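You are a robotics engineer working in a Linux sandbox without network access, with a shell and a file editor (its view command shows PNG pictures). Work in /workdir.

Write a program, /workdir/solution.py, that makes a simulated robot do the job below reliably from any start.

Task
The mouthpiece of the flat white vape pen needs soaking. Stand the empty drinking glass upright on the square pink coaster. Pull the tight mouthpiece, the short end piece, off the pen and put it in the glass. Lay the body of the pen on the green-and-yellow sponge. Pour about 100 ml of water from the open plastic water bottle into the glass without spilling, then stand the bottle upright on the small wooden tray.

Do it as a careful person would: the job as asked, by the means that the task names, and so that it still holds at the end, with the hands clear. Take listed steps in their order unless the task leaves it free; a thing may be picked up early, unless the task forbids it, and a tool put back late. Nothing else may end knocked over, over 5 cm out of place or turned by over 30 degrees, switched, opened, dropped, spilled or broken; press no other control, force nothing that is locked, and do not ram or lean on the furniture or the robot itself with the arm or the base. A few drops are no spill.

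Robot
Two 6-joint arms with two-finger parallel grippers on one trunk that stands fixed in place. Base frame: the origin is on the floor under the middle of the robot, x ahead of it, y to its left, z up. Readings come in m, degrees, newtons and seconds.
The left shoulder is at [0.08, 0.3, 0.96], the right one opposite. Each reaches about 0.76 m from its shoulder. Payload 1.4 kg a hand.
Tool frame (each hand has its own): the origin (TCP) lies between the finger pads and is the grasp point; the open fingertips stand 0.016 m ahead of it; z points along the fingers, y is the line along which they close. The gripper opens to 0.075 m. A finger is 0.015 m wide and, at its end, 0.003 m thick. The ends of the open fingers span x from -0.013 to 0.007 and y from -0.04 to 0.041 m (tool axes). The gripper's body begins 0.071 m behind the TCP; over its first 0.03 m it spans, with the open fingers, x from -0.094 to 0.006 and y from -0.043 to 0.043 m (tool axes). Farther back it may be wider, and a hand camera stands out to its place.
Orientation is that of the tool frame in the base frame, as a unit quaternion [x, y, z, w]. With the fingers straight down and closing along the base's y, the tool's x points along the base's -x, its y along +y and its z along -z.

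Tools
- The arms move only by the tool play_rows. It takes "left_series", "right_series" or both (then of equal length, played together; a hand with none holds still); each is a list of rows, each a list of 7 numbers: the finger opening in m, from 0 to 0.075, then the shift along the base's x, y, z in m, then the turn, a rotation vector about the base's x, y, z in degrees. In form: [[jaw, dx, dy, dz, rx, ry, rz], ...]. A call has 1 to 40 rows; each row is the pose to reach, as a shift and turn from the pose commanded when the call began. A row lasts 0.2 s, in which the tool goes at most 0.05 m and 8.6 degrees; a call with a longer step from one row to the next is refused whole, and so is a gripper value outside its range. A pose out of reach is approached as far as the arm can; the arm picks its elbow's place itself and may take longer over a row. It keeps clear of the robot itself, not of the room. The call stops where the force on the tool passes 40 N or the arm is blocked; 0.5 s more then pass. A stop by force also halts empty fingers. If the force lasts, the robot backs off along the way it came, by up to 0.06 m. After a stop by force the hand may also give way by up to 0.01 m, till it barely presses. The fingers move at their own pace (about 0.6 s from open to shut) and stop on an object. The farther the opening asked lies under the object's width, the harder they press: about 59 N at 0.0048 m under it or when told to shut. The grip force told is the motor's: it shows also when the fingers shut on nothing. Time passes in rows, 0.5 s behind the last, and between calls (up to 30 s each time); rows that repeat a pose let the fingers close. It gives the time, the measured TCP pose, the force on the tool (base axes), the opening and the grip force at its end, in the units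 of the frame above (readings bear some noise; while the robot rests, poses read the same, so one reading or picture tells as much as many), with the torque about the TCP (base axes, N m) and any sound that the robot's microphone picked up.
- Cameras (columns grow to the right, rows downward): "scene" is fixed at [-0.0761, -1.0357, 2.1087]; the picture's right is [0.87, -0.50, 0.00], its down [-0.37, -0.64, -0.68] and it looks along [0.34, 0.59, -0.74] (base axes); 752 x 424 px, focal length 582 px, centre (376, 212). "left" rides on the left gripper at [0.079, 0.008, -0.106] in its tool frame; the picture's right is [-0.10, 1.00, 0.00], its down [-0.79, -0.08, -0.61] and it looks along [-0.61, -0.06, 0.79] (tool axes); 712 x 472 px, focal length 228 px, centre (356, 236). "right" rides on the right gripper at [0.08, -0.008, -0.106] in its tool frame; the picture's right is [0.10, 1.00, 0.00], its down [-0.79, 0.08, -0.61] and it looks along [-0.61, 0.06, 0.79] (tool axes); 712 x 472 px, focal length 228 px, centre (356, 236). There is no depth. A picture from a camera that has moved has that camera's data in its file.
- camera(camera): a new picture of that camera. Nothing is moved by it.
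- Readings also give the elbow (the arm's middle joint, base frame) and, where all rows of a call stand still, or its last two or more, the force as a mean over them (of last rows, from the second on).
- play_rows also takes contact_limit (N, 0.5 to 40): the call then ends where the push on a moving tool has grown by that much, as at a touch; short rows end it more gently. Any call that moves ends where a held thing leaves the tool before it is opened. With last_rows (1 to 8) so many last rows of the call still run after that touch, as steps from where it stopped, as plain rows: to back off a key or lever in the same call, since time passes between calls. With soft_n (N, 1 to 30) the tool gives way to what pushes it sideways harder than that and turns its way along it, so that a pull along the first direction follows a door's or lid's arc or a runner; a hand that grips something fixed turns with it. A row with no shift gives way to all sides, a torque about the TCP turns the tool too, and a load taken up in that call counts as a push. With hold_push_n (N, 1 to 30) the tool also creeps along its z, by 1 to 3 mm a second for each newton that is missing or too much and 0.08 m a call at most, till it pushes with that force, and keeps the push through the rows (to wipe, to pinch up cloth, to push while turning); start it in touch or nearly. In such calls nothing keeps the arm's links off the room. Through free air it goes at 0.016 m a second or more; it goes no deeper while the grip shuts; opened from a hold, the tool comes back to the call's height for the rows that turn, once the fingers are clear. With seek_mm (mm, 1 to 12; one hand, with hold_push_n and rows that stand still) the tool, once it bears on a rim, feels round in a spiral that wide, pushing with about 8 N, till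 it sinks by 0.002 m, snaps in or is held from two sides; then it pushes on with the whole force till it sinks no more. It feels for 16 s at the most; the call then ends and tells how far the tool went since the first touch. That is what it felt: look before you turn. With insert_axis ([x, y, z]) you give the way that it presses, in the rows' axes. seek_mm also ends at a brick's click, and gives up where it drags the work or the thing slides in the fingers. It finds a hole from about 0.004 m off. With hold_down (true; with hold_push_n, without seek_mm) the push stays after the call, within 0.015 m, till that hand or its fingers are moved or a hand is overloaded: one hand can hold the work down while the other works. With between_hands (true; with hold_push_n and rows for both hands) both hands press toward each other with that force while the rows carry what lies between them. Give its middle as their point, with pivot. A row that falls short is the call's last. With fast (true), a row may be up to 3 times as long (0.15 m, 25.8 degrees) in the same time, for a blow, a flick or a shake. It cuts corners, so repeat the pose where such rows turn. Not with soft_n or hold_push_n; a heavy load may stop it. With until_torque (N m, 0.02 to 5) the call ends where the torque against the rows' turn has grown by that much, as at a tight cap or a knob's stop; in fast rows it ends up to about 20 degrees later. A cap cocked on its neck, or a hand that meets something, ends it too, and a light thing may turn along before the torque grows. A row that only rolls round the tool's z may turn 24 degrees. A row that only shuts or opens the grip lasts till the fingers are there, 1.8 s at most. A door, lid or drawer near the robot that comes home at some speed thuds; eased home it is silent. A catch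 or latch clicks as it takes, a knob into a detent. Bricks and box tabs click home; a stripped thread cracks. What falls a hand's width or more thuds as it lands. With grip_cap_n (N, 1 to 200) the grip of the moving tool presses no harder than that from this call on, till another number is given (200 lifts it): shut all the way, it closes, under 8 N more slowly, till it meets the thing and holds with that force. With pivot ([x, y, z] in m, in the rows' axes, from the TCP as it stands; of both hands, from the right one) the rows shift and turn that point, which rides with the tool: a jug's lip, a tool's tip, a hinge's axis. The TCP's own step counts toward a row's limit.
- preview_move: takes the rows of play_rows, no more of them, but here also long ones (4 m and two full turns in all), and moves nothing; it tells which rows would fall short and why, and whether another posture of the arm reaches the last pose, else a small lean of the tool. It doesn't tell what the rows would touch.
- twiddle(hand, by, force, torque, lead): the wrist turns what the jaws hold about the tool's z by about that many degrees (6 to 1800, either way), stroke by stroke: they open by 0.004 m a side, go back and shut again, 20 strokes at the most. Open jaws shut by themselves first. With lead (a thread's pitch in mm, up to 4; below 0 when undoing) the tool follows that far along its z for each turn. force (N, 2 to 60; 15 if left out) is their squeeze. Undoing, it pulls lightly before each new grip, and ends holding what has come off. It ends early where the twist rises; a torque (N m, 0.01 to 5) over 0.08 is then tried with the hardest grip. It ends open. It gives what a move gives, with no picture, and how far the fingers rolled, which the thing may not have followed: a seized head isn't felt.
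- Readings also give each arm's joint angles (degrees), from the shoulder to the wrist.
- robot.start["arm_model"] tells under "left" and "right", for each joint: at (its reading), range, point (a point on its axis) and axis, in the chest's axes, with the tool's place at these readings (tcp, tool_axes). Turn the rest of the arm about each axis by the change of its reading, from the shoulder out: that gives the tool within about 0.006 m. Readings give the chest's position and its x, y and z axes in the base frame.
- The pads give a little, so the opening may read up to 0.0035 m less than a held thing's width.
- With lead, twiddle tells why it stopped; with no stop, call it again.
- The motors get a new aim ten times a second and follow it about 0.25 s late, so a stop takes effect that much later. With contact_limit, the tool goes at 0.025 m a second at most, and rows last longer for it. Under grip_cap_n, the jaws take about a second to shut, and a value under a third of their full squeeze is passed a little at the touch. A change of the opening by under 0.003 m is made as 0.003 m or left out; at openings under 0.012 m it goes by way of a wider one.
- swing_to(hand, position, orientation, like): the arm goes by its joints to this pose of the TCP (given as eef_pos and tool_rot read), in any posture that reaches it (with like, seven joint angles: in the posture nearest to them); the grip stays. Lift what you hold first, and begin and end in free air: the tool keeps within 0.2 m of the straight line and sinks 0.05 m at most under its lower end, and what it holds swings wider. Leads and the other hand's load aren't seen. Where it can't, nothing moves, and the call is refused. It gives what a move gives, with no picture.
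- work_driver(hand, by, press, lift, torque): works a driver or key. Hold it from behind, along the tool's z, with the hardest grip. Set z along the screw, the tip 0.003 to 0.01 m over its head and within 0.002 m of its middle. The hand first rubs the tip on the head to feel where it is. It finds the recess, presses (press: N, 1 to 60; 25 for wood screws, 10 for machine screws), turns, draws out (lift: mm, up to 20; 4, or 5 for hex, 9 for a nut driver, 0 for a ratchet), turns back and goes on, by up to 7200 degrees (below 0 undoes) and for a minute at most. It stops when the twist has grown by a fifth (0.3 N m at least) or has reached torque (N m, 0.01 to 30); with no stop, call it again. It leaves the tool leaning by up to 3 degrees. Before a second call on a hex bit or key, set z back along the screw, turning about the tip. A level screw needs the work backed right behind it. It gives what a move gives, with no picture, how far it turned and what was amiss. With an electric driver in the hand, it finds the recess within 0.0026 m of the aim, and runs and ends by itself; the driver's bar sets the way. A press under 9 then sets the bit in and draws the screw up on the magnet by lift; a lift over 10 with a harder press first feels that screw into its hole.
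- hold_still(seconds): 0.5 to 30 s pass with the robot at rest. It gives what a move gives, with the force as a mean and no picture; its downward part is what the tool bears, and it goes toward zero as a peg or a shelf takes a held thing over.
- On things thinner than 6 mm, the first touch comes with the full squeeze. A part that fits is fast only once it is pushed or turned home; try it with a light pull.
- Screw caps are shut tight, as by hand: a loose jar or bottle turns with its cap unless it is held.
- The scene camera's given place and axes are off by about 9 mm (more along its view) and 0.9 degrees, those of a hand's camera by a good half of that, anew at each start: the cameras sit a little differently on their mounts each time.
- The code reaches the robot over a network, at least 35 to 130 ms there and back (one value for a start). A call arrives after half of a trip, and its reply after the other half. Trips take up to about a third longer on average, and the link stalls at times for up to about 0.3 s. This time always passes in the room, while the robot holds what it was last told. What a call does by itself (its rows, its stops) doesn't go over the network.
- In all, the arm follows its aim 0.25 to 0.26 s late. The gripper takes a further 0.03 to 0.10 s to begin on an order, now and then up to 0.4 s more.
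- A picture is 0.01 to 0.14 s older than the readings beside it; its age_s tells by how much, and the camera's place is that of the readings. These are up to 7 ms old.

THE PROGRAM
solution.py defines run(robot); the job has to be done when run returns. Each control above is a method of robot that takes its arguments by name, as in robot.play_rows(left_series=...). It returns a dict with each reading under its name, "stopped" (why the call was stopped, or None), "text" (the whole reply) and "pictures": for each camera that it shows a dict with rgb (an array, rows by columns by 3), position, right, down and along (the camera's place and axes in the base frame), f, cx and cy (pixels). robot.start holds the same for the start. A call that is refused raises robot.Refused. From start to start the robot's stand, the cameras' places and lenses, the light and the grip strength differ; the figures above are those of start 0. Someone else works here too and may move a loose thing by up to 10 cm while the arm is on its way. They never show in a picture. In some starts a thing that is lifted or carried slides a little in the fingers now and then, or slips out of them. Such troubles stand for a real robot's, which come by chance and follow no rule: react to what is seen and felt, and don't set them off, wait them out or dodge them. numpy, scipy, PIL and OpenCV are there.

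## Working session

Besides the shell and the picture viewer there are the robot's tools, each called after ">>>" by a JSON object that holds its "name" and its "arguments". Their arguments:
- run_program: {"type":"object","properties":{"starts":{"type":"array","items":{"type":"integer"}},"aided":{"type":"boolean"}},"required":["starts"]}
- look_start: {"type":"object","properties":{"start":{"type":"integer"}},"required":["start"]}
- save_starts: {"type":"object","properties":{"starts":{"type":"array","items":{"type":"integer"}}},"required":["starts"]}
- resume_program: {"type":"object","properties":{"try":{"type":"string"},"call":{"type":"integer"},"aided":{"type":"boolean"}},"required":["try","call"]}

Start 0 reads:
time_s: 0.0
left_eef_pos: [0.3983, 0.3019, 0.8859]
left_tool_rot: [-0.001, 1.0, -0.004, 0.004]
left_ft_force: [-0.8, -0.6, -0.2]
left_wrist_torque: [0.0, 0.01, 0.0]
left_opening: 0.0749
left_grasp_force: 0.0
left_joint angles: [-0.5, 26.6, 0.0, 93.2, 59.8, 89.6, -0.4]
left_elbow: [0.1981, 0.3009, 1.1961]
right_eef_pos: [0.3972, -0.3026, 0.8846]
right_tool_rot: [0.0, 1.0, -0.003, 0.001]
right_ft_force: [-0.3, 0.5, 0.9]
right_wrist_torque: [-0.02, 0.02, 0.03]
right_opening: 0.0749
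right_grasp_force: 0.1
right_joint angles: [-0.3, 26.7, 0.0, 93.3, 59.9, 90.3, -0.2]
right_elbow: [0.199, -0.3009, 1.196]
chest position: [-0.0, 0.0001, 0.96]
chest axes: [[1.0, 0.0, 0.0], [0.0, 1.0, 0.0], [0.0, 0.0, 1.0]]
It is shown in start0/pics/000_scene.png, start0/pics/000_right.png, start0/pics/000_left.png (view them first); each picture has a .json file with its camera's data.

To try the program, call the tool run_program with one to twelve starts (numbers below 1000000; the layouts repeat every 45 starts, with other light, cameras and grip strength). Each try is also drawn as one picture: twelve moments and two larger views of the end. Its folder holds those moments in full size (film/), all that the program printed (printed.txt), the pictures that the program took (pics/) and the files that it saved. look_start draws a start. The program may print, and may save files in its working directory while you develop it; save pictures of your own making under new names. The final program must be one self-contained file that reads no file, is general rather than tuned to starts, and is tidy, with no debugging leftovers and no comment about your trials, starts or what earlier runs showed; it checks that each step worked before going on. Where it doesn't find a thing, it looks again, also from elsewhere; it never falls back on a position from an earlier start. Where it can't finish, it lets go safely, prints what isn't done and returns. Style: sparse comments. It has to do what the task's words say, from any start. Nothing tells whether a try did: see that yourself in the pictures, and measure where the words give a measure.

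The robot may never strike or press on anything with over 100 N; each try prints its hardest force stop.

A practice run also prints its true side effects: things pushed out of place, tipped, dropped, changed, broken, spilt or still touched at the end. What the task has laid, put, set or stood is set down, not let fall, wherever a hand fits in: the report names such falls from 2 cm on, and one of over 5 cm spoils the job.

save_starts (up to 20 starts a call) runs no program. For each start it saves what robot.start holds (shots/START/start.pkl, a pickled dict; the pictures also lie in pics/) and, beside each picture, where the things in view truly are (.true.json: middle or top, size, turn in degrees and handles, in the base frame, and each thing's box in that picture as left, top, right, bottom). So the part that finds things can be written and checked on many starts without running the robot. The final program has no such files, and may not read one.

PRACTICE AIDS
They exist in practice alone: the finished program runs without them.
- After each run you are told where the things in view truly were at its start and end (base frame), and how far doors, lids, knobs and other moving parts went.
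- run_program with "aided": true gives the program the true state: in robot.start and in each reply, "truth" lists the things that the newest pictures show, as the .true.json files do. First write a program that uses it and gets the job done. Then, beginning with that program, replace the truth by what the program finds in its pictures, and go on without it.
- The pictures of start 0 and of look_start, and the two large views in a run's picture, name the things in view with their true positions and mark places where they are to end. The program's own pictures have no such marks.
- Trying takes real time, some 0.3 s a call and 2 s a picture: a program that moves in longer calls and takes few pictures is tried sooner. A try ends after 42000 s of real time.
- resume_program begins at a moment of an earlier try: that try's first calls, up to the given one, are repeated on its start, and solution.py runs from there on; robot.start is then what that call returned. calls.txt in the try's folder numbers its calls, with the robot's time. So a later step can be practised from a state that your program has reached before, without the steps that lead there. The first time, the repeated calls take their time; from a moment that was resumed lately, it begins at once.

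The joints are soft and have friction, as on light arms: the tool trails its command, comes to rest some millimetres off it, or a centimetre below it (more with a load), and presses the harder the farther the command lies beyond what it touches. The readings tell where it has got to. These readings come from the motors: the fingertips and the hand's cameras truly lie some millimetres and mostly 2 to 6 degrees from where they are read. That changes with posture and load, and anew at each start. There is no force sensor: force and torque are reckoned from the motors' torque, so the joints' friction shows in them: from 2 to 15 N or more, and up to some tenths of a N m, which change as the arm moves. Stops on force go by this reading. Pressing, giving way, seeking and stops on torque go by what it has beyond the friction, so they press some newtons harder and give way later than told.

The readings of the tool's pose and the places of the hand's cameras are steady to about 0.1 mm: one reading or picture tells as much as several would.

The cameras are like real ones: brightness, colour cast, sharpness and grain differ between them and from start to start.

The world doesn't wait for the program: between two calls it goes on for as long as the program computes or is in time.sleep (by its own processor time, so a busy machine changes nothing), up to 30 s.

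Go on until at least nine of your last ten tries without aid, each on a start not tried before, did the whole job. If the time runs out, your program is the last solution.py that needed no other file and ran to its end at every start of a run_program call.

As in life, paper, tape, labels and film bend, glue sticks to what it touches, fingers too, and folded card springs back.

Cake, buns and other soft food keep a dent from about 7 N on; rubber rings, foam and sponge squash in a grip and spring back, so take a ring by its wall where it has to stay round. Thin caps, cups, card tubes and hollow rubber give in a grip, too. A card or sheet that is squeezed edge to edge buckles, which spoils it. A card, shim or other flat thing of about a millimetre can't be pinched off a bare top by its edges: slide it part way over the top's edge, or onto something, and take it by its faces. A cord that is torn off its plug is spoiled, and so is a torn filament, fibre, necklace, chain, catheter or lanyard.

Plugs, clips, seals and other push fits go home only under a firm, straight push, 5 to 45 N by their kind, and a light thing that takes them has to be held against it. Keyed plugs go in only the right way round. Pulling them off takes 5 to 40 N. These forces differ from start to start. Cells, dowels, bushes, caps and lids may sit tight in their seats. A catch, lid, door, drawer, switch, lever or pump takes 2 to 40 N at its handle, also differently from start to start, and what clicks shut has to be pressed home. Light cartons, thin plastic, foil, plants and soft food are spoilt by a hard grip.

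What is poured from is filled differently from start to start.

```bash
cd /workdir; ls -laR . | head -50; cat start0/pics/*.json; nproc; free -g; python3 -c "import numpy, scipy, cv2, PIL; print(numpy.__version__, scipy.__version__, cv2.__version__, PIL.__version__)"; python3 --version
```

```text
.:
total 16
drwxr-xr-x  4 agent agent 4096 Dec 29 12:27 .
drwxr-xr-x 22 root  root  4096 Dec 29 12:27 ..
drwxr-xr-x  2 agent agent 4096 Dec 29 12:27 pics
drwxr-xr-x  3 agent agent 4096 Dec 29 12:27 start0

./pics:
total 8
drwxr-xr-x 2 agent agent 4096 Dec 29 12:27 .
drwxr-xr-x 4 agent agent 4096 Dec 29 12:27 ..

./start0:
total 12
drwxr-xr-x 3 agent agent 4096 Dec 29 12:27 .
drwxr-xr-x 4 agent agent 4096 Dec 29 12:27 ..
drwxr-xr-x 2 agent agent 4096 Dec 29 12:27 pics

./start0/pics:
total 1500
drwxr-xr-x 2 agent agent   4096 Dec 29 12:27 .
drwxr-xr-x 3 agent agent   4096 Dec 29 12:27 ..
-rw-r--r-- 1 agent agent    200 Jan  1  1970 000_left.json
-rw-r--r-- 1 agent agent 486946 Jan  1  1970 000_left.png
-rw-r--r-- 1 agent agent    195 Jan  1  1970 000_right.json
-rw-r--r-- 1 agent agent 453530 Jan  1  1970 000_right.png
-rw-r--r-- 1 agent agent    199 Jan  1  1970 000_scene.json
-rw-r--r-- 1 agent agent 569873 Jan  1  1970 000_scene.png
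{"position": [0.3176, 0.3106, 0.9912], "right": [0.0943, 0.9955, -0.0058], "down": [0.7824, -0.0705, 0.6186], "along": [0.6155, -0.0629, -0.7856], "f": 228.1, "cx": 356.0, "cy": 236.0, "age_s": 0.043}{"position": [0.3174, -0.31, 0.992], "right": [-0.0984, 0.9952, -0.0039], "down": [0.7855, 0.0801, 0.6137], "along": [0.611, 0.0574, -0.7895], "f": 228.1, "cx": 356.0, "cy": 236.0, "age_s": 0.02}{"position": [-0.0761, -1.0357, 2.1087], "right": [0.8665, -0.4992, 0.0], "down": [-0.3677, -0.6383, -0.6763], "along": [0.3376, 0.586, -0.7366], "f": 582.5, "cx": 376.0, "cy": 212.0, "age_s": 0.031}2
               total        used        free      shared  buff/cache   available
Mem:               3           0           3           0           0           3
Swap:              0           0           0
2.3.5 1.16.1 4.12.0 12.3.0
Python 3.13.15
```

View /workdir/start0/pics/000_scene.png

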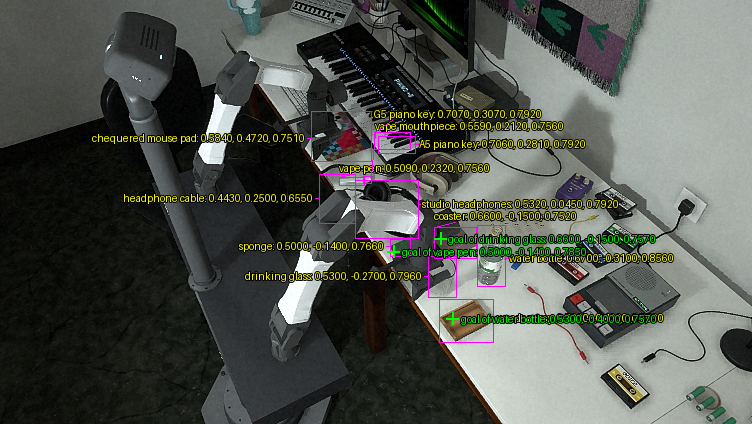

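View /workdir/start0/pics/000_right.png

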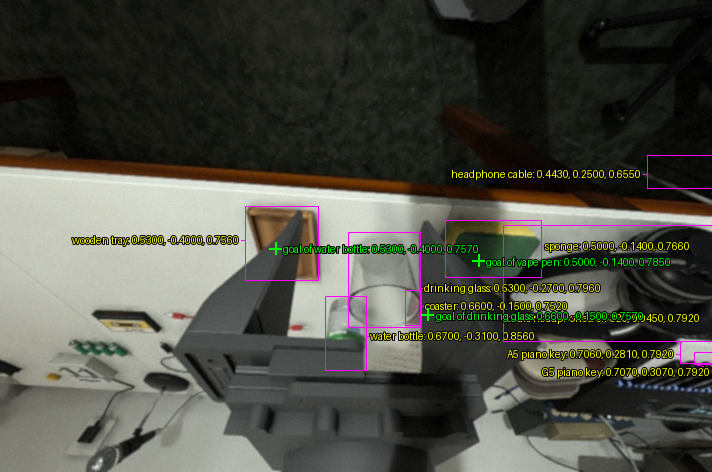

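View /workdir/start0/pics/000_left.png

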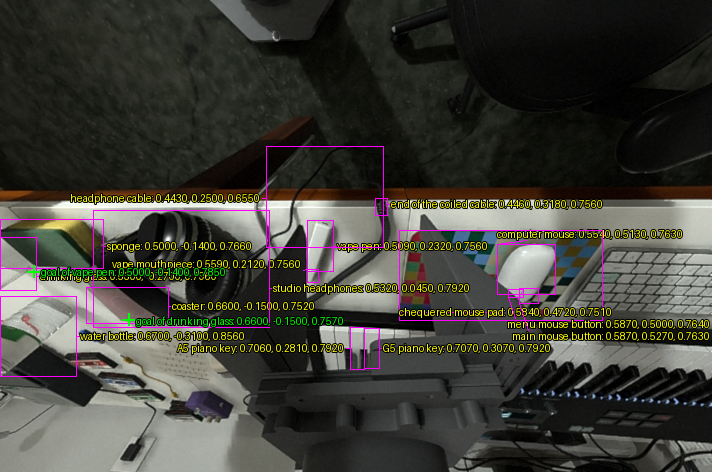

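>>> {"name": "save_starts", "arguments": {"starts": [0,1,2,3,4,5,6,7,8,9,10,11,12,13,14,15,16,17,18,19]}}

```text
shots/0: start.pkl, pics/000_scene.true.json, pics/000_right.true.json, pics/000_left.true.json
shots/1: start.pkl, pics/000_scene.true.json, pics/000_right.true.json, pics/000_left.true.json
shots/2: start.pkl, pics/000_scene.true.json, pics/000_right.true.json, pics/000_left.true.json
shots/3: start.pkl, pics/000_scene.true.json, pics/000_right.true.json, pics/000_left.true.json
shots/4: start.pkl, pics/000_scene.true.json, pics/000_right.true.json, pics/000_left.true.json
shots/5: start.pkl, pics/000_scene.true.json, pics/000_right.true.json, pics/000_left.true.json
shots/6: start.pkl, pics/000_scene.true.json, pics/000_right.true.json, pics/000_left.true.json
shots/7: start.pkl, pics/000_scene.true.json, pics/000_right.true.json, pics/000_left.true.json
shots/8: start.pkl, pics/000_scene.true.json, pics/000_right.true.json, pics/000_left.true.json
shots/9: start.pkl, pics/000_scene.true.json, pics/000_right.true.json, pics/000_left.true.json
shots/10: start.pkl, pics/000_scene.true.json, pics/000_right.true.json, pics/000_left.true.json
shots/11: start.pkl, pics/000_scene.true.json, pics/000_right.true.json, pics/000_left.true.json
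shots/12: start.pkl, pics/000_scene.true.json, pics/000_right.true.json, pics/000_left.true.json
shots/13: start.pkl, pics/000_scene.true.json, pics/000_right.true.json, pics/000_left.true.json
shots/14: start.pkl, pics/000_scene.true.json, pics/000_right.true.json, pics/000_left.true.json
shots/15: start.pkl, pics/000_scene.true.json, pics/000_right.true.json, pics/000_left.true.json
shots/16: start.pkl, pics/000_scene.true.json, pics/000_right.true.json, pics/000_left.true.json
shots/17: start.pkl, pics/000_scene.true.json, pics/000_right.true.json, pics/000_left.true.json
shots/18: start.pkl, pics/000_scene.true.json, pics/000_right.true.json, pics/000_left.true.json
shots/19: start.pkl, pics/000_scene.true.json, pics/000_right.true.json, pics/000_left.true.json
```

```bash
cd /workdir; ls -R shots/0; cat shots/0/pics/000_scene.true.json; echo; python3 -c "
import pickle
d=pickle.load(open('shots/0/start.pkl','rb'))
for k,v in d.items():
    if k=='pictures':
        for c,p in v.items(): print(c,{a:(b.shape if hasattr(b,'shape') and b.ndim>1 else b) for a,b in p.items()})
    else: print(k,repr(v))
"
```

```text
shots/0:
pics
start.pkl

shots/0/pics:
000_left.json
000_left.png
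000_left.true.json
000_right.json
000_right.png
000_right.true.json
000_scene.json
000_scene.png
000_scene.true.json
{"time_s": 0.0, "things": [{"name": "drinking glass", "centre": [0.53, -0.27, 0.796], "size": [0.08, 0.078, 0.092], "yaw": -90.0, "tilt": 0, "foot_top_z": [0.75, 0.842], "box": [428, 256, 456, 297]}, {"name": "coaster", "centre": [0.66, -0.15, 0.752], "size": [0.1, 0.1, 0.004], "yaw": -90.0, "tilt": 0, "foot_top_z": [0.75, 0.754], "box": [434, 227, 476, 258]}, {"name": "vape pen", "centre": [0.509, 0.232, 0.756], "size": [0.022, 0.012, 0.083], "yaw": 68.0, "tilt": 90, "foot_top_z": [0.75, 0.762], "box": [339, 177, 364, 185]}, {"name": "vape mouthpiece", "centre": [0.559, 0.212, 0.756], "size": [0.022, 0.012, 0.025], "yaw": 68.0, "tilt": 90, "foot_top_z": [0.75, 0.762], "box": [363, 176, 371, 183]}, {"name": "sponge", "centre": [0.5, -0.14, 0.766], "corners": [[0.53, -0.185, 0.753], [0.53, -0.095, 0.753], [0.47, -0.095, 0.753], [0.47, -0.185, 0.779]], "top_z": 0.782, "box": [390, 239, 410, 256]}, {"name": "water bottle", "centre": [0.67, -0.31, 0.856], "size": [0.064, 0.064, 0.213], "yaw": -90.0, "tilt": 0, "foot_top_z": [0.75, 0.963], "box": [477, 225, 505, 286]}, {"name": "wooden tray", "centre": [0.53, -0.4, 0.756], "size": [0.12, 0.08, 0.012], "yaw": 0.0, "tilt": 0, "foot_top_z": [0.75, 0.762], "box": [439, 299, 493, 342]}, {"name": "end of the coiled cable", "centre": [0.446, 0.318, 0.756], "size": [0.013, 0.016, 0.013], "yaw": -79.0, "tilt": 6, "foot_top_z": [0.749, 0.763]}, {"name": "headphone cable", "centre": [0.443, 0.25, 0.655], "corners": [[0.495, 0.173, 0.773], [0.437, 0.316, 0.751], [0.43, 0.317, 0.741], [0.483, 0.177, 0.772]], "top_z": 0.773, "box": [319, 174, 355, 223]}, {"name": "studio headphones", "centre": [0.532, 0.045, 0.792], "size":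 [0.264, 0.164, 0.086], "yaw": -66.0, "tilt": 3, "foot_top_z": [0.745, 0.84], "box": [355, 180, 418, 238]}, {"name": "computer mouse", "centre": [0.554, 0.513, 0.763], "size": [0.058, 0.112, 0.021], "yaw": -89.0, "tilt": 0, "foot_top_z": [0.752, 0.774]}, {"name": "chequered mouse pad", "centre": [0.584, 0.472, 0.751], "size": [0.234, 0.2, 0.002], "yaw": -91.0, "tilt": 0, "foot_top_z": [0.75, 0.752], "box": [311, 111, 371, 161]}, {"name": "menu mouse button", "centre": [0.587, 0.5, 0.764], "handles": [[0.588, 0.501, 0.77]], "moves": "slides", "axis": [0.0, 0.0, -1.0], "now": -0.0, "shut_open": [0.0, 0.001]}, {"name": "main mouse button", "centre": [0.587, 0.527, 0.763], "handles": [[0.587, 0.525, 0.77]], "moves": "slides", "axis": [0.0, 0.0, -1.0], "now": -0.0, "shut_open": [0.0, 0.001]}, {"name": "A5 piano key", "centre": [0.706, 0.281, 0.792], "handles": [[0.667, 0.283, 0.796]], "moves": "turns", "axis": [-0.03, -1.0, 0.0], "pivot": [0.847, 0.278, 0.79], "now": -0.0, "shut_open": [0.0, 3.0], "box": [378, 136, 415, 153]}, {"name": "G5 piano key", "centre": [0.707, 0.307, 0.792], "handles": [[0.668, 0.307, 0.796]], "moves": "turns", "axis": [-0.03, -1.0, 0.0], "pivot": [0.847, 0.302, 0.79], "now": -0.0, "shut_open": [0.0, 3.0], "box": [374, 132, 410, 149]}]}
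stopped None
text 'time_s: 0.0\nleft_eef_pos: [0.3983, 0.3019, 0.8859]\nleft_tool_rot: [-0.001, 1.0, -0.004, 0.004]\nleft_ft_force: [-0.8, -0.6, -0.2]\nleft_wrist_torque: [0.0, 0.01, 0.0]\nleft_opening: 0.0749\nleft_grasp_force: 0.0\nleft_joint angles: [-0.5, 26.6, 0.0, 93.2, 59.8, 89.6, -0.4]\nleft_elbow: [0.1981, 0.3009, 1.1961]\nright_eef_pos: [0.3972, -0.3026, 0.8846]\nright_tool_rot: [0.0, 1.0, -0.003, 0.001]\nright_ft_force: [-0.3, 0.5, 0.9]\nright_wrist_torque: [-0.02, 0.02, 0.03]\nright_opening: 0.0749\nright_grasp_force: 0.1\nright_joint angles: [-0.3, 26.7, 0.0, 93.3, 59.9, 90.3, -0.2]\nright_elbow: [0.199, -0.3009, 1.196]\nchest position: [-0.0, 0.0001, 0.96]\nchest axes: [[1.0, 0.0, 0.0], [0.0, 1.0, 0.0], [0.0, 0.0, 1.0]]'
time_s 0.0
left_eef_pos [0.3983, 0.3019, 0.8859]
left_tool_rot [-0.001, 1.0, -0.004, 0.004]
left_ft_force [-0.8, -0.6, -0.2]
left_wrist_torque [0.0, 0.01, 0.0]
left_opening 0.0749
left_grasp_force 0.0
left_joint angles [-0.5, 26.6, 0.0, 93.2, 59.8, 89.6, -0.4]
left_elbow [0.1981, 0.3009, 1.1961]
right_eef_pos [0.3972, -0.3026, 0.8846]
right_tool_rot [0.0, 1.0, -0.003, 0.001]
right_ft_force [-0.3, 0.5, 0.9]
right_wrist_torque [-0.02, 0.02, 0.03]
right_opening 0.0749
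right_grasp_force 0.1
right_joint angles [-0.3, 26.7, 0.0, 93.3, 59.9, 90.3, -0.2]
right_elbow [0.199, -0.3009, 1.196]
chest position [-0.0, 0.0001, 0.96]
chest axes [[1.0, 0.0, 0.0], [0.0, 1.0, 0.0], [0.0, 0.0, 1.0]]
scene {'position': array([-0.0761, -1.0357,  2.1087]), 'right': array([ 0.8665, -0.4992,  0.    ]), 'down': array([-0.3677, -0.6383, -0.6763]), 'along': array([ 0.3376,  0.586 , -0.7366]), 'f': 582.5, 'cx': 376.0, 'cy': 212.0, 'age_s': 0.031, 'rgb': (424, 752, 3)}
right {'position': array([ 0.3174, -0.31  ,  0.992 ]), 'right': array([-0.0984,  0.9952, -0.0039]), 'down': array([0.7855, 0.0801, 0.6137]), 'along': array([ 0.611 ,  0.0574, -0.7895]), 'f': 228.1, 'cx': 356.0, 'cy': 236.0, 'age_s': 0.02, 'rgb': (472, 712, 3)}
left {'position': array([0.3176, 0.3106, 0.9912]), 'right': array([ 0.0943,  0.9955, -0.0058]), 'down': array([ 0.7824, -0.0705,  0.6186]), 'along': array([ 0.6155, -0.0629, -0.7856]), 'f': 228.1, 'cx': 356.0, 'cy': 236.0, 'age_s': 0.043, 'rgb': (472, 712, 3)}
arm_model {'left': {'at': [-0.48, 26.59, 0.0, 93.2, 59.83, 89.56, -0.37], 'range': [[-148.0, 173.0], [-88.0, 118.0], [0.0, 0.0], [2.0, 175.0], [-88.0, 88.0], [2.0, 178.0], [-118.0, 118.0]], 'point': [[0.06, 0.3, -0.0409], [0.08, 0.3001, 0.0], [0.08, 0.3001, 0.0], [0.1982, 0.3011, 0.2361], [0.4406, 0.3032, 0.1664], [0.4806, 0.3035, 0.0927], [0.4413, 0.3029, 0.0571]], 'axis': [[0.0, 0.0, -1.0], [-0.0084, 1.0, 0.0], [0.0, 0.0, 0.0], [-0.0084, 1.0, 0.0], [-0.0084, 1.0, 0.0], [0.9999, 0.0084, 0.0067], [-0.0067, 0.0076, 0.9999]], 'slides': [False, False, False, False, False, False, False], 'tcp': [0.3982, 0.3018, -0.0742], 'tool_axes': [[-1.0, -0.002, -0.0067], [-0.0019, 1.0, -0.0076], [0.0067, -0.0076, -0.9999]]}, 'right': {'at': [-0.26, 26.72, 0.0, 93.34, 59.89, 90.26, -0.25], 'range': [[-148.0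, 173.0], [-88.0, 118.0], [0.0, 0.0], [2.0, 175.0], [-88.0, 88.0], [2.0, 178.0], [-118.0, 118.0]], 'point': [[0.06, -0.3, -0.0409], [0.08, -0.3001, 0.0], [0.08, -0.3001, 0.0], [0.1987, -0.3006, 0.2358], [0.4408, -0.3017, 0.165], [0.4804, -0.3019, 0.0911], [0.4409, -0.3019, 0.0557]], 'axis': [[0.0, 0.0, 1.0], [0.0046, 1.0, 0.0], [0.0, 0.0, 0.0], [0.0046, 1.0, 0.0], [0.0046, 1.0, 0.0], [-1.0, 0.0046, -0.0011], [0.001, -0.0046, -1.0]], 'slides': [False, False, False, False, False, False, False], 'tcp': [0.3971, -0.3025, -0.0753], 'tool_axes': [[-1.0, 0.0003, -0.001], [0.0003, 1.0, -0.0046], [0.001, -0.0046, -1.0]]}}
```

>>> {"name": "save_starts", "arguments": {"starts": [20,21,22,23,24,25,26,27,28,29,30,31,32,33,34,35,36,37,38,39]}}

```text
shots/20: start.pkl, pics/000_scene.true.json, pics/000_right.true.json, pics/000_left.true.json
shots/21: start.pkl, pics/000_scene.true.json, pics/000_right.true.json, pics/000_left.true.json
shots/22: start.pkl, pics/000_scene.true.json, pics/000_right.true.json, pics/000_left.true.json
shots/23: start.pkl, pics/000_scene.true.json, pics/000_right.true.json, pics/000_left.true.json
shots/24: start.pkl, pics/000_scene.true.json, pics/000_right.true.json, pics/000_left.true.json
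shots/25: start.pkl, pics/000_scene.true.json, pics/000_right.true.json, pics/000_left.true.json
shots/26: start.pkl, pics/000_scene.true.json, pics/000_right.true.json, pics/000_left.true.json
shots/27: start.pkl, pics/000_scene.true.json, pics/000_right.true.json, pics/000_left.true.json
shots/28: start.pkl, pics/000_scene.true.json, pics/000_right.true.json, pics/000_left.true.json
shots/29: start.pkl, pics/000_scene.true.json, pics/000_right.true.json, pics/000_left.true.json
shots/30: start.pkl, pics/000_scene.true.json, pics/000_right.true.json, pics/000_left.true.json
shots/31: start.pkl, pics/000_scene.true.json, pics/000_right.true.json, pics/000_left.true.json
shots/32: start.pkl, pics/000_scene.true.json, pics/000_right.true.json, pics/000_left.true.json
shots/33: start.pkl, pics/000_scene.true.json, pics/000_right.true.json, pics/000_left.true.json
shots/34: start.pkl, pics/000_scene.true.json, pics/000_right.true.json, pics/000_left.true.json
shots/35: start.pkl, pics/000_scene.true.json, pics/000_right.true.json, pics/000_left.true.json
shots/36: start.pkl, pics/000_scene.true.json, pics/000_right.true.json, pics/000_left.true.json
shots/37: start.pkl, pics/000_scene.true.json, pics/000_right.true.json, pics/000_left.true.json
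shots/38: start.pkl, pics/000_scene.true.json, pics/000_right.true.json, pics/000_left.true.json
shots/39: start.pkl, pics/000_scene.true.json, pics/000_right.true.json, pics/000_left.true.json
```

>>> {"name": "save_starts", "arguments": {"starts": [40,41,42,43,44,45,46,47,48,49,50,51,52,53,54,55,56,57,58,59]}}

```text
shots/40: start.pkl, pics/000_scene.true.json, pics/000_right.true.json, pics/000_left.true.json
shots/41: start.pkl, pics/000_scene.true.json, pics/000_right.true.json, pics/000_left.true.json
shots/42: start.pkl, pics/000_scene.true.json, pics/000_right.true.json, pics/000_left.true.json
shots/43: start.pkl, pics/000_scene.true.json, pics/000_right.true.json, pics/000_left.true.json
shots/44: start.pkl, pics/000_scene.true.json, pics/000_right.true.json, pics/000_left.true.json
shots/45: start.pkl, pics/000_scene.true.json, pics/000_right.true.json, pics/000_left.true.json
shots/46: start.pkl, pics/000_scene.true.json, pics/000_right.true.json, pics/000_left.true.json
shots/47: start.pkl, pics/000_scene.true.json, pics/000_right.true.json, pics/000_left.true.json
shots/48: start.pkl, pics/000_scene.true.json, pics/000_right.true.json, pics/000_left.true.json
shots/49: start.pkl, pics/000_scene.true.json, pics/000_right.true.json, pics/000_left.true.json
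shots/50: start.pkl, pics/000_scene.true.json, pics/000_right.true.json, pics/000_left.true.json
shots/51: start.pkl, pics/000_scene.true.json, pics/000_right.true.json, pics/000_left.true.json
shots/52: start.pkl, pics/000_scene.true.json, pics/000_right.true.json, pics/000_left.true.json
shots/53: start.pkl, pics/000_scene.true.json, pics/000_right.true.json, pics/000_left.true.json
shots/54: start.pkl, pics/000_scene.true.json, pics/000_right.true.json, pics/000_left.true.json
shots/55: start.pkl, pics/000_scene.true.json, pics/000_right.true.json, pics/000_left.true.json
shots/56: start.pkl, pics/000_scene.true.json, pics/000_right.true.json, pics/000_left.true.json
shots/57: start.pkl, pics/000_scene.true.json, pics/000_right.true.json, pics/000_left.true.json
shots/58: start.pkl, pics/000_scene.true.json, pics/000_right.true.json, pics/000_left.true.json
shots/59: start.pkl, pics/000_scene.true.json, pics/000_right.true.json, pics/000_left.true.json
```

```bash
cd /workdir; cat > tab.py <<'E'
import json,pickle,sys,glob,numpy as np
for s in range(60):
    T={}
    for c in ['scene','left','right']:
        for t in json.load(open(f'shots/{s}/pics/000_{c}.true.json'))['things']: T.setdefault(t['name'],t)
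    d=pickle.load(open(f'shots/{s}/start.pkl','rb'))
    o=f'{s:2d} '
    for n in ['drinking glass','coaster','vape pen','vape mouthpiece','sponge','water bottle','wooden tray','studio headphones']:
        t=T.get(n)
        if t is None: o+=n[:5]+' None | ';continue
        o+=f"{n.split()[-1][:4]} {t['centre'][0]:.2f},{t['centre'][1]:+.2f}"+(f" {t['yaw']:+4.0f}" if 'yaw' in t and n not in('drinking glass','water bottle') else '')+'|'
    print(o)
E
python3 tab.py
```

```text
 0 glas 0.53,-0.27|coas 0.66,-0.15  -90|pen 0.51,+0.23  +68|mout 0.56,+0.21  +68|spon 0.50,-0.14|bott 0.67,-0.31|tray 0.53,-0.40   +0|head 0.53,+0.04  -66|
 1 glas 0.53,-0.22|coas 0.66,-0.10  -90|pen 0.51,+0.28  +68|mout 0.56,+0.26  +68|spon 0.50,-0.09|bott 0.67,-0.26|tray 0.53,-0.35   +0|head 0.53,+0.10  -66|
 2 glas 0.48,-0.17|coas 0.61,-0.05  -90|pen 0.46,+0.33  +68|mout 0.51,+0.31  +68|spon 0.45,-0.04|bott 0.62,-0.21|tray 0.48,-0.30   +0|head 0.48,+0.14  -66|
 3 glas 0.48,-0.22|coas 0.61,-0.10  -90|pen 0.46,+0.28  +68|mout 0.51,+0.26  +68|spon 0.45,-0.09|bott 0.62,-0.26|tray 0.48,-0.35   +0|head 0.48,+0.10  -66|
 4 glas 0.53,-0.27|coas 0.66,-0.15  -90|pen 0.51,+0.23  +68|mout 0.56,+0.21  +68|spon 0.50,-0.14|bott 0.67,-0.31|tray 0.53,-0.40   +0|head 0.53,+0.04  -66|
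 5 glas 0.53,-0.22|coas 0.66,-0.10  -90|pen 0.51,+0.28  +68|mout 0.56,+0.26  +68|spon 0.50,-0.09|bott 0.67,-0.26|tray 0.53,-0.35   +0|head 0.53,+0.10  -66|
 6 glas 0.48,-0.17|coas 0.61,-0.05  -90|pen 0.46,+0.33  +68|mout 0.51,+0.31  +68|spon 0.45,-0.04|bott 0.62,-0.21|tray 0.48,-0.30   +0|head 0.48,+0.14  -66|
 7 glas 0.48,-0.22|coas 0.61,-0.10  -90|pen 0.46,+0.28  +68|mout 0.51,+0.26  +68|spon 0.45,-0.09|bott 0.62,-0.26|tray 0.48,-0.35   +0|head 0.48,+0.10  -66|
 8 glas 0.53,-0.27|coas 0.66,-0.15  -90|pen 0.51,+0.23  +68|mout 0.56,+0.21  +68|spon 0.50,-0.14|bott 0.67,-0.31|tray 0.53,-0.40   +0|head 0.53,+0.04  -66|
 9 glas 0.53,-0.22|coas 0.66,-0.10  -90|pen 0.51,+0.28  +68|mout 0.56,+0.26  +68|spon 0.50,-0.09|bott 0.67,-0.26|tray 0.53,-0.35   +0|head 0.53,+0.10  -66|
10 glas 0.48,-0.17|coas 0.61,-0.05  -90|pen 0.46,+0.33  +68|mout 0.51,+0.31  +68|spon 0.45,-0.04|bott 0.62,-0.21|tray 0.48,-0.30   +0|head 0.48,+0.14  -66|
11 glas 0.43,-0.27|coas 0.56,-0.15  -90|pen 0.41,+0.23  +68|mout 0.46,+0.21  +68|spon 0.40,-0.14|bott 0.57,-0.31|tray 0.43,-0.40   +0|studi None | 
12 glas 0.53,-0.27|coas 0.66,-0.15  -90|pen 0.51,+0.23  +68|mout 0.56,+0.21  +68|spon 0.50,-0.14|bott 0.67,-0.31|tray 0.53,-0.40   +0|head 0.53,+0.04  -66|
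13 glas 0.53,-0.22|coas 0.66,-0.10  -90|pen 0.51,+0.28  +68|mout 0.56,+0.26  +68|spon 0.50,-0.09|bott 0.67,-0.26|tray 0.53,-0.35   +0|head 0.53,+0.10  -66|
14 glas 0.48,-0.17|coas 0.61,-0.05  -90|pen 0.46,+0.33  +68|mout 0.51,+0.31  +68|spon 0.45,-0.04|bott 0.62,-0.21|tray 0.48,-0.30   +0|head 0.48,+0.14  -66|
15 glas 0.48,-0.22|coas 0.61,-0.10  -90|pen 0.46,+0.28  +68|mout 0.51,+0.26  +68|spon 0.45,-0.09|bott 0.62,-0.26|tray 0.48,-0.35   +0|head 0.48,+0.10  -66|
16 glas 0.53,-0.27|coas 0.66,-0.15  -90|pen 0.51,+0.23  +68|mout 0.56,+0.21  +68|spon 0.50,-0.14|bott 0.67,-0.31|tray 0.53,-0.40   +0|head 0.53,+0.04  -66|
17 glas 0.53,-0.22|coas 0.66,-0.10  -90|pen 0.51,+0.28  +68|mout 0.56,+0.26  +68|spon 0.50,-0.09|bott 0.67,-0.26|tray 0.53,-0.35   +0|head 0.53,+0.10  -66|
18 glas 0.48,-0.17|coas 0.61,-0.05  -90|pen 0.46,+0.33  +68|mout 0.51,+0.31  +68|spon 0.45,-0.04|bott 0.62,-0.21|tray 0.48,-0.30   +0|head 0.48,+0.14  -66|
19 glas 0.48,-0.22|coas 0.61,-0.10  -90|pen 0.46,+0.28  +68|mout 0.51,+0.26  +68|spon 0.45,-0.09|bott 0.62,-0.26|tray 0.48,-0.35   +0|head 0.48,+0.10  -66|
20 glas 0.53,-0.27|coas 0.66,-0.15  -90|pen 0.51,+0.23  +68|mout 0.56,+0.21  +68|spon 0.50,-0.14|bott 0.67,-0.31|tray 0.53,-0.40   +0|head 0.53,+0.04  -66|
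21 glas 0.53,-0.22|coas 0.66,-0.10  -90|pen 0.51,+0.28  +68|mout 0.56,+0.26  +68|spon 0.50,-0.09|bott 0.67,-0.26|tray 0.53,-0.35   +0|head 0.53,+0.10  -66|
22 glas 0.48,-0.17|coas 0.61,-0.05  -90|pen 0.46,+0.33  +68|mout 0.51,+0.31  +68|spon 0.45,-0.04|bott 0.62,-0.21|tray 0.48,-0.30   +0|head 0.48,+0.14  -66|
23 glas 0.48,-0.22|coas 0.61,-0.10  -90|pen 0.46,+0.28  +68|mout 0.51,+0.26  +68|spon 0.45,-0.09|bott 0.62,-0.26|tray 0.48,-0.35   +0|head 0.48,+0.10  -66|
24 glas 0.53,-0.27|coas 0.66,-0.15  -90|pen 0.51,+0.23  +68|mout 0.56,+0.21  +68|spon 0.50,-0.14|bott 0.67,-0.31|tray 0.53,-0.40   +0|head 0.53,+0.04  -66|
25 glas 0.53,-0.22|coas 0.66,-0.10  -90|pen 0.51,+0.28  +68|mout 0.56,+0.26  +68|spon 0.50,-0.09|bott 0.67,-0.26|tray 0.53,-0.35   +0|head 0.53,+0.10  -66|
26 glas 0.48,-0.17|coas 0.61,-0.05  -90|pen 0.46,+0.33  +68|mout 0.51,+0.31  +68|spon 0.45,-0.04|bott 0.62,-0.21|tray 0.48,-0.30   +0|head 0.48,+0.14  -66|
27 glas 0.48,-0.22|coas 0.61,-0.10  -90|pen 0.46,+0.28  +68|mout 0.51,+0.26  +68|spon 0.45,-0.09|bott 0.62,-0.26|tray 0.48,-0.35   +0|head 0.48,+0.10  -66|
28 glas 0.53,-0.22|coas 0.66,-0.10  -90|pen 0.51,+0.28  +68|mout 0.56,+0.26  +68|spon 0.50,-0.09|bott 0.67,-0.26|tray 0.53,-0.35   +0|head 0.53,+0.10  -66|
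29 glas 0.48,-0.17|coas 0.61,-0.05  -90|pen 0.46,+0.33  +68|mout 0.51,+0.31  +68|spon 0.45,-0.04|bott 0.62,-0.21|tray 0.48,-0.30   +0|head 0.48,+0.14  -66|
30 glas 0.48,-0.22|coas 0.61,-0.10  -90|pen 0.46,+0.28  +68|mout 0.51,+0.26  +68|spon 0.45,-0.09|bott 0.62,-0.26|tray 0.48,-0.35   +0|head 0.48,+0.10  -66|
31 glas 0.53,-0.22|coas 0.66,-0.10  -90|pen 0.51,+0.28  +68|mout 0.56,+0.26  +68|spon 0.50,-0.09|bott 0.67,-0.26|tray 0.53,-0.35   +0|head 0.53,+0.10  -66|
32 glas 0.48,-0.17|coas 0.61,-0.05  -90|pen 0.46,+0.33  +68|mout 0.51,+0.31  +68|spon 0.45,-0.04|bott 0.62,-0.21|tray 0.48,-0.30   +0|head 0.48,+0.14  -66|
33 glas 0.48,-0.22|coas 0.61,-0.10  -90|pen 0.46,+0.28  +68|mout 0.51,+0.26  +68|spon 0.45,-0.09|bott 0.62,-0.26|tray 0.48,-0.35   +0|head 0.48,+0.10  -66|
34 glas 0.48,-0.17|coas 0.61,-0.05  -90|pen 0.46,+0.33  +68|mout 0.51,+0.31  +68|spon 0.45,-0.04|bott 0.62,-0.21|tray 0.48,-0.30   +0|head 0.48,+0.14  -66|
35 glas 0.48,-0.22|coas 0.61,-0.10  -90|pen 0.46,+0.28  +68|mout 0.51,+0.26  +68|spon 0.45,-0.09|bott 0.62,-0.26|tray 0.48,-0.35   +0|head 0.48,+0.10  -66|
36 glas 0.48,-0.22|coas 0.61,-0.10  -90|pen 0.46,+0.28  +68|mout 0.51,+0.26  +68|spon 0.45,-0.09|bott 0.62,-0.26|tray 0.48,-0.35   +0|head 0.48,+0.10  -66|
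37 glas 0.43,-0.27|coas 0.56,-0.15  -90|pen 0.41,+0.23  +68|mout 0.46,+0.21  +68|spon 0.40,-0.14|bott 0.57,-0.31|tray 0.43,-0.40   +0|studi None | 
38 glas 0.48,-0.22|coas 0.61,-0.10  -90|pen 0.46,+0.28  +68|mout 0.51,+0.26  +68|spon 0.45,-0.09|bott 0.62,-0.26|tray 0.48,-0.35   +0|head 0.48,+0.10  -66|
39 glas 0.48,-0.22|coas 0.61,-0.10  -90|pen 0.46,+0.28  +68|mout 0.51,+0.26  +68|spon 0.45,-0.09|bott 0.62,-0.26|tray 0.48,-0.35   +0|head 0.48,+0.10  -66|
40 glas 0.48,-0.22|coas 0.61,-0.10  -90|pen 0.46,+0.28  +68|mout 0.51,+0.26  +68|spon 0.45,-0.09|bott 0.62,-0.26|tray 0.48,-0.35   +0|head 0.48,+0.10  -66|
41 glas 0.48,-0.22|coas 0.61,-0.10  -90|pen 0.46,+0.28  +68|mout 0.51,+0.26  +68|spon 0.45,-0.09|bott 0.62,-0.26|tray 0.48,-0.35   +0|head 0.48,+0.10  -66|
42 glas 0.48,-0.22|coas 0.61,-0.10  -90|pen 0.46,+0.28  +68|mout 0.51,+0.26  +68|spon 0.45,-0.09|bott 0.62,-0.26|tray 0.48,-0.35   +0|head 0.48,+0.10  -66|
43 glas 0.48,-0.22|coas 0.61,-0.10  -90|pen 0.46,+0.28  +68|mout 0.51,+0.26  +68|spon 0.45,-0.09|bott 0.62,-0.26|tray 0.48,-0.35   +0|head 0.48,+0.10  -66|
44 glas 0.48,-0.22|coas 0.61,-0.10  -90|pen 0.46,+0.28  +68|mout 0.51,+0.26  +68|spon 0.45,-0.09|bott 0.62,-0.26|tray 0.48,-0.35   +0|head 0.48,+0.10  -66|
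45 glas 0.53,-0.27|coas 0.66,-0.15  -90|pen 0.51,+0.23  +68|mout 0.56,+0.21  +68|spon 0.50,-0.14|bott 0.67,-0.31|tray 0.53,-0.40   +0|head 0.53,+0.04  -66|
46 glas 0.53,-0.22|coas 0.66,-0.10  -90|pen 0.51,+0.28  +68|mout 0.56,+0.26  +68|spon 0.50,-0.09|bott 0.67,-0.26|tray 0.53,-0.35   +0|head 0.53,+0.10  -66|
47 glas 0.48,-0.17|coas 0.61,-0.05  -90|pen 0.46,+0.33  +68|mout 0.51,+0.31  +68|spon 0.45,-0.04|bott 0.62,-0.21|tray 0.48,-0.30   +0|head 0.48,+0.14  -66|
48 glas 0.48,-0.22|coas 0.61,-0.10  -90|pen 0.46,+0.28  +68|mout 0.51,+0.26  +68|spon 0.45,-0.09|bott 0.62,-0.26|tray 0.48,-0.35   +0|head 0.48,+0.10  -66|
49 glas 0.53,-0.27|coas 0.66,-0.15  -90|pen 0.51,+0.23  +68|mout 0.56,+0.21  +68|spon 0.50,-0.14|bott 0.67,-0.31|tray 0.53,-0.40   +0|head 0.53,+0.04  -66|
50 glas 0.53,-0.22|coas 0.66,-0.10  -90|pen 0.51,+0.28  +68|mout 0.56,+0.26  +68|spon 0.50,-0.09|bott 0.67,-0.26|tray 0.53,-0.35   +0|head 0.53,+0.10  -66|
51 glas 0.48,-0.17|coas 0.61,-0.05  -90|pen 0.46,+0.33  +68|mout 0.51,+0.31  +68|spon 0.45,-0.04|bott 0.62,-0.21|tray 0.48,-0.30   +0|head 0.48,+0.14  -66|
52 glas 0.48,-0.22|coas 0.61,-0.10  -90|pen 0.46,+0.28  +68|mout 0.51,+0.26  +68|spon 0.45,-0.09|bott 0.62,-0.26|tray 0.48,-0.35   +0|head 0.48,+0.10  -66|
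53 glas 0.53,-0.27|coas 0.66,-0.15  -90|pen 0.51,+0.23  +68|mout 0.56,+0.21  +68|spon 0.50,-0.14|bott 0.67,-0.31|tray 0.53,-0.40   +0|head 0.53,+0.04  -66|
54 glas 0.53,-0.22|coas 0.66,-0.10  -90|pen 0.51,+0.28  +68|mout 0.56,+0.26  +68|spon 0.50,-0.09|bott 0.67,-0.26|tray 0.53,-0.35   +0|head 0.53,+0.10  -66|
55 glas 0.48,-0.17|coas 0.61,-0.05  -90|pen 0.46,+0.33  +68|mout 0.51,+0.31  +68|spon 0.45,-0.04|bott 0.62,-0.21|tray 0.48,-0.30   +0|head 0.48,+0.14  -66|
56 glas 0.43,-0.27|coas 0.56,-0.15  -90|pen 0.41,+0.23  +68|mout 0.46,+0.21  +68|spon 0.40,-0.14|bott 0.57,-0.31|tray 0.43,-0.40   +0|studi None | 
57 glas 0.53,-0.27|coas 0.66,-0.15  -90|pen 0.51,+0.23  +68|mout 0.56,+0.21  +68|spon 0.50,-0.14|bott 0.67,-0.31|tray 0.53,-0.40   +0|head 0.53,+0.04  -66|
58 glas 0.53,-0.22|coas 0.66,-0.10  -90|pen 0.51,+0.28  +68|mout 0.56,+0.26  +68|spon 0.50,-0.09|bott 0.67,-0.26|tray 0.53,-0.35   +0|head 0.53,+0.10  -66|
59 glas 0.48,-0.17|coas 0.61,-0.05  -90|pen 0.46,+0.33  +68|mout 0.51,+0.31  +68|spon 0.45,-0.04|bott 0.62,-0.21|tray 0.48,-0.30   +0|head 0.48,+0.14  -66|
```

```bash
cd /workdir; mkdir -p v; cat > mont.py <<'E'
import pickle,sys,numpy as np,cv2
def load(s): return pickle.load(open(f'shots/{s}/start.pkl','rb'))
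if __name__=='__main__':
    ims=[load(s)['pictures']['scene']['rgb'] for s in [0,1,2,3,11,37]]
    ims=[cv2.resize(i,(752,424)) for i in ims]
    M=np.vstack([np.hstack(ims[i:i+2]) for i in range(0,6,2)])
    cv2.imwrite('v/m.png',M[...,::-1])
    for s in range(0,60,3):
        d=load(s); p=d['pictures']['scene']; print(s,p['position'],p['along'],p['f'],p['rgb'].shape,d['pictures']['left']['f'],d['pictures']['left']['rgb'].shape,d['left_eef_pos'])
E
python3 mont.py
```

```text
0 [-0.0761 -1.0357  2.1087] [ 0.3376  0.586  -0.7366] 582.5 (424, 752, 3) 228.1 (472, 712, 3) [0.3983, 0.3019, 0.8859]
3 [ 0.1474 -0.0624  1.7536] [ 0.3036  0.059  -0.951 ] 582.5 (424, 752, 3) 228.1 (472, 712, 3) [0.4008, 0.3011, 0.8904]
6 [-0.056   0.7021  1.0602] [ 0.5611 -0.7939 -0.2342] 582.5 (424, 752, 3) 228.1 (472, 712, 3) [0.3987, 0.3017, 0.8854]
9 [ 0.1334 -0.0605  1.727 ] [ 0.3825  0.0397 -0.9231] 582.5 (424, 752, 3) 228.1 (472, 712, 3) [0.398, 0.2982, 0.8856]
12 [ 0.081  -0.1813  2.0808] [ 0.3218  0.1144 -0.9399] 582.5 (424, 752, 3) 228.1 (472, 712, 3) [0.3969, 0.3026, 0.8851]
15 [0.1412 0.0167 1.7506] [ 0.3446 -0.0634 -0.9366] 582.5 (424, 752, 3) 228.1 (472, 712, 3) [0.3969, 0.2998, 0.8853]
18 [ 0.1784 -0.1616  1.7356] [ 0.2252  0.1914 -0.9553] 582.5 (424, 752, 3) 228.1 (472, 712, 3) [0.3964, 0.2971, 0.8903]
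21 [ 0.2103 -0.1592  1.7399] [ 0.3078  0.1808 -0.9341] 580.7 (424, 752, 3) 228.1 (472, 712, 3) [0.3982, 0.3007, 0.8857]
24 [ 0.1501 -0.9027  1.7613] [ 0.2767  0.6553 -0.7028] 582.5 (424, 752, 3) 228.1 (472, 712, 3) [0.3998, 0.3017, 0.8857]
27 [0.0241 0.0129 1.4768] [ 0.4716  0.0865 -0.8775] 299.9 (424, 752, 3) 228.1 (472, 712, 3) [0.396, 0.3019, 0.8866]
30 [-0.1618  0.9891  1.2295] [ 0.4671 -0.8316 -0.3004] 582.5 (424, 752, 3) 228.1 (472, 712, 3) [0.3981, 0.3006, 0.8856]
33 [0.1505 0.0464 1.7516] [ 0.3462 -0.1153 -0.9311] 582.5 (424, 752, 3) 228.1 (472, 712, 3) [0.3973, 0.2984, 0.8855]
36 [0.1168 0.114  1.7297] [ 0.3824 -0.1991 -0.9023] 582.5 (424, 752, 3) 228.1 (472, 712, 3) [0.3978, 0.2986, 0.8853]
39 [0.0334 0.0146 1.4866] [ 0.579   0.1064 -0.8084] 305.8 (424, 752, 3) 228.1 (472, 712, 3) [0.3993, 0.2993, 0.8855]
42 [0.021  0.0028 1.4732] [ 0.4324  0.0184 -0.9015] 267.2 (424, 752, 3) 228.1 (472, 712, 3) [0.3967, 0.2983, 0.8855]
45 [-0.0072 -1.0038  1.5483] [ 0.4021  0.7392 -0.5402] 582.5 (424, 752, 3) 228.1 (472, 712, 3) [0.3986, 0.3011, 0.8857]
48 [ 0.0817 -0.0114  1.728 ] [ 0.3999 -0.0119 -0.9165] 582.5 (424, 752, 3) 228.1 (472, 712, 3) [0.4009, 0.2996, 0.8898]
51 [ 0.1861 -0.1796  1.734 ] [ 0.2262  0.2007 -0.9532] 582.5 (424, 752, 3) 228.1 (472, 712, 3) [0.3982, 0.2997, 0.8856]
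54 [0.0347 0.0038 1.4867] [ 0.5885  0.0272 -0.808 ] 347.5 (424, 752, 3) 228.1 (472, 712, 3) [0.3981, 0.2994, 0.8857]
57 [-0.0083 -1.3915  1.735 ] [ 0.3076  0.7967 -0.5202] 582.5 (424, 752, 3) 228.1 (472, 712, 3) [0.3969, 0.3, 0.8854]
```

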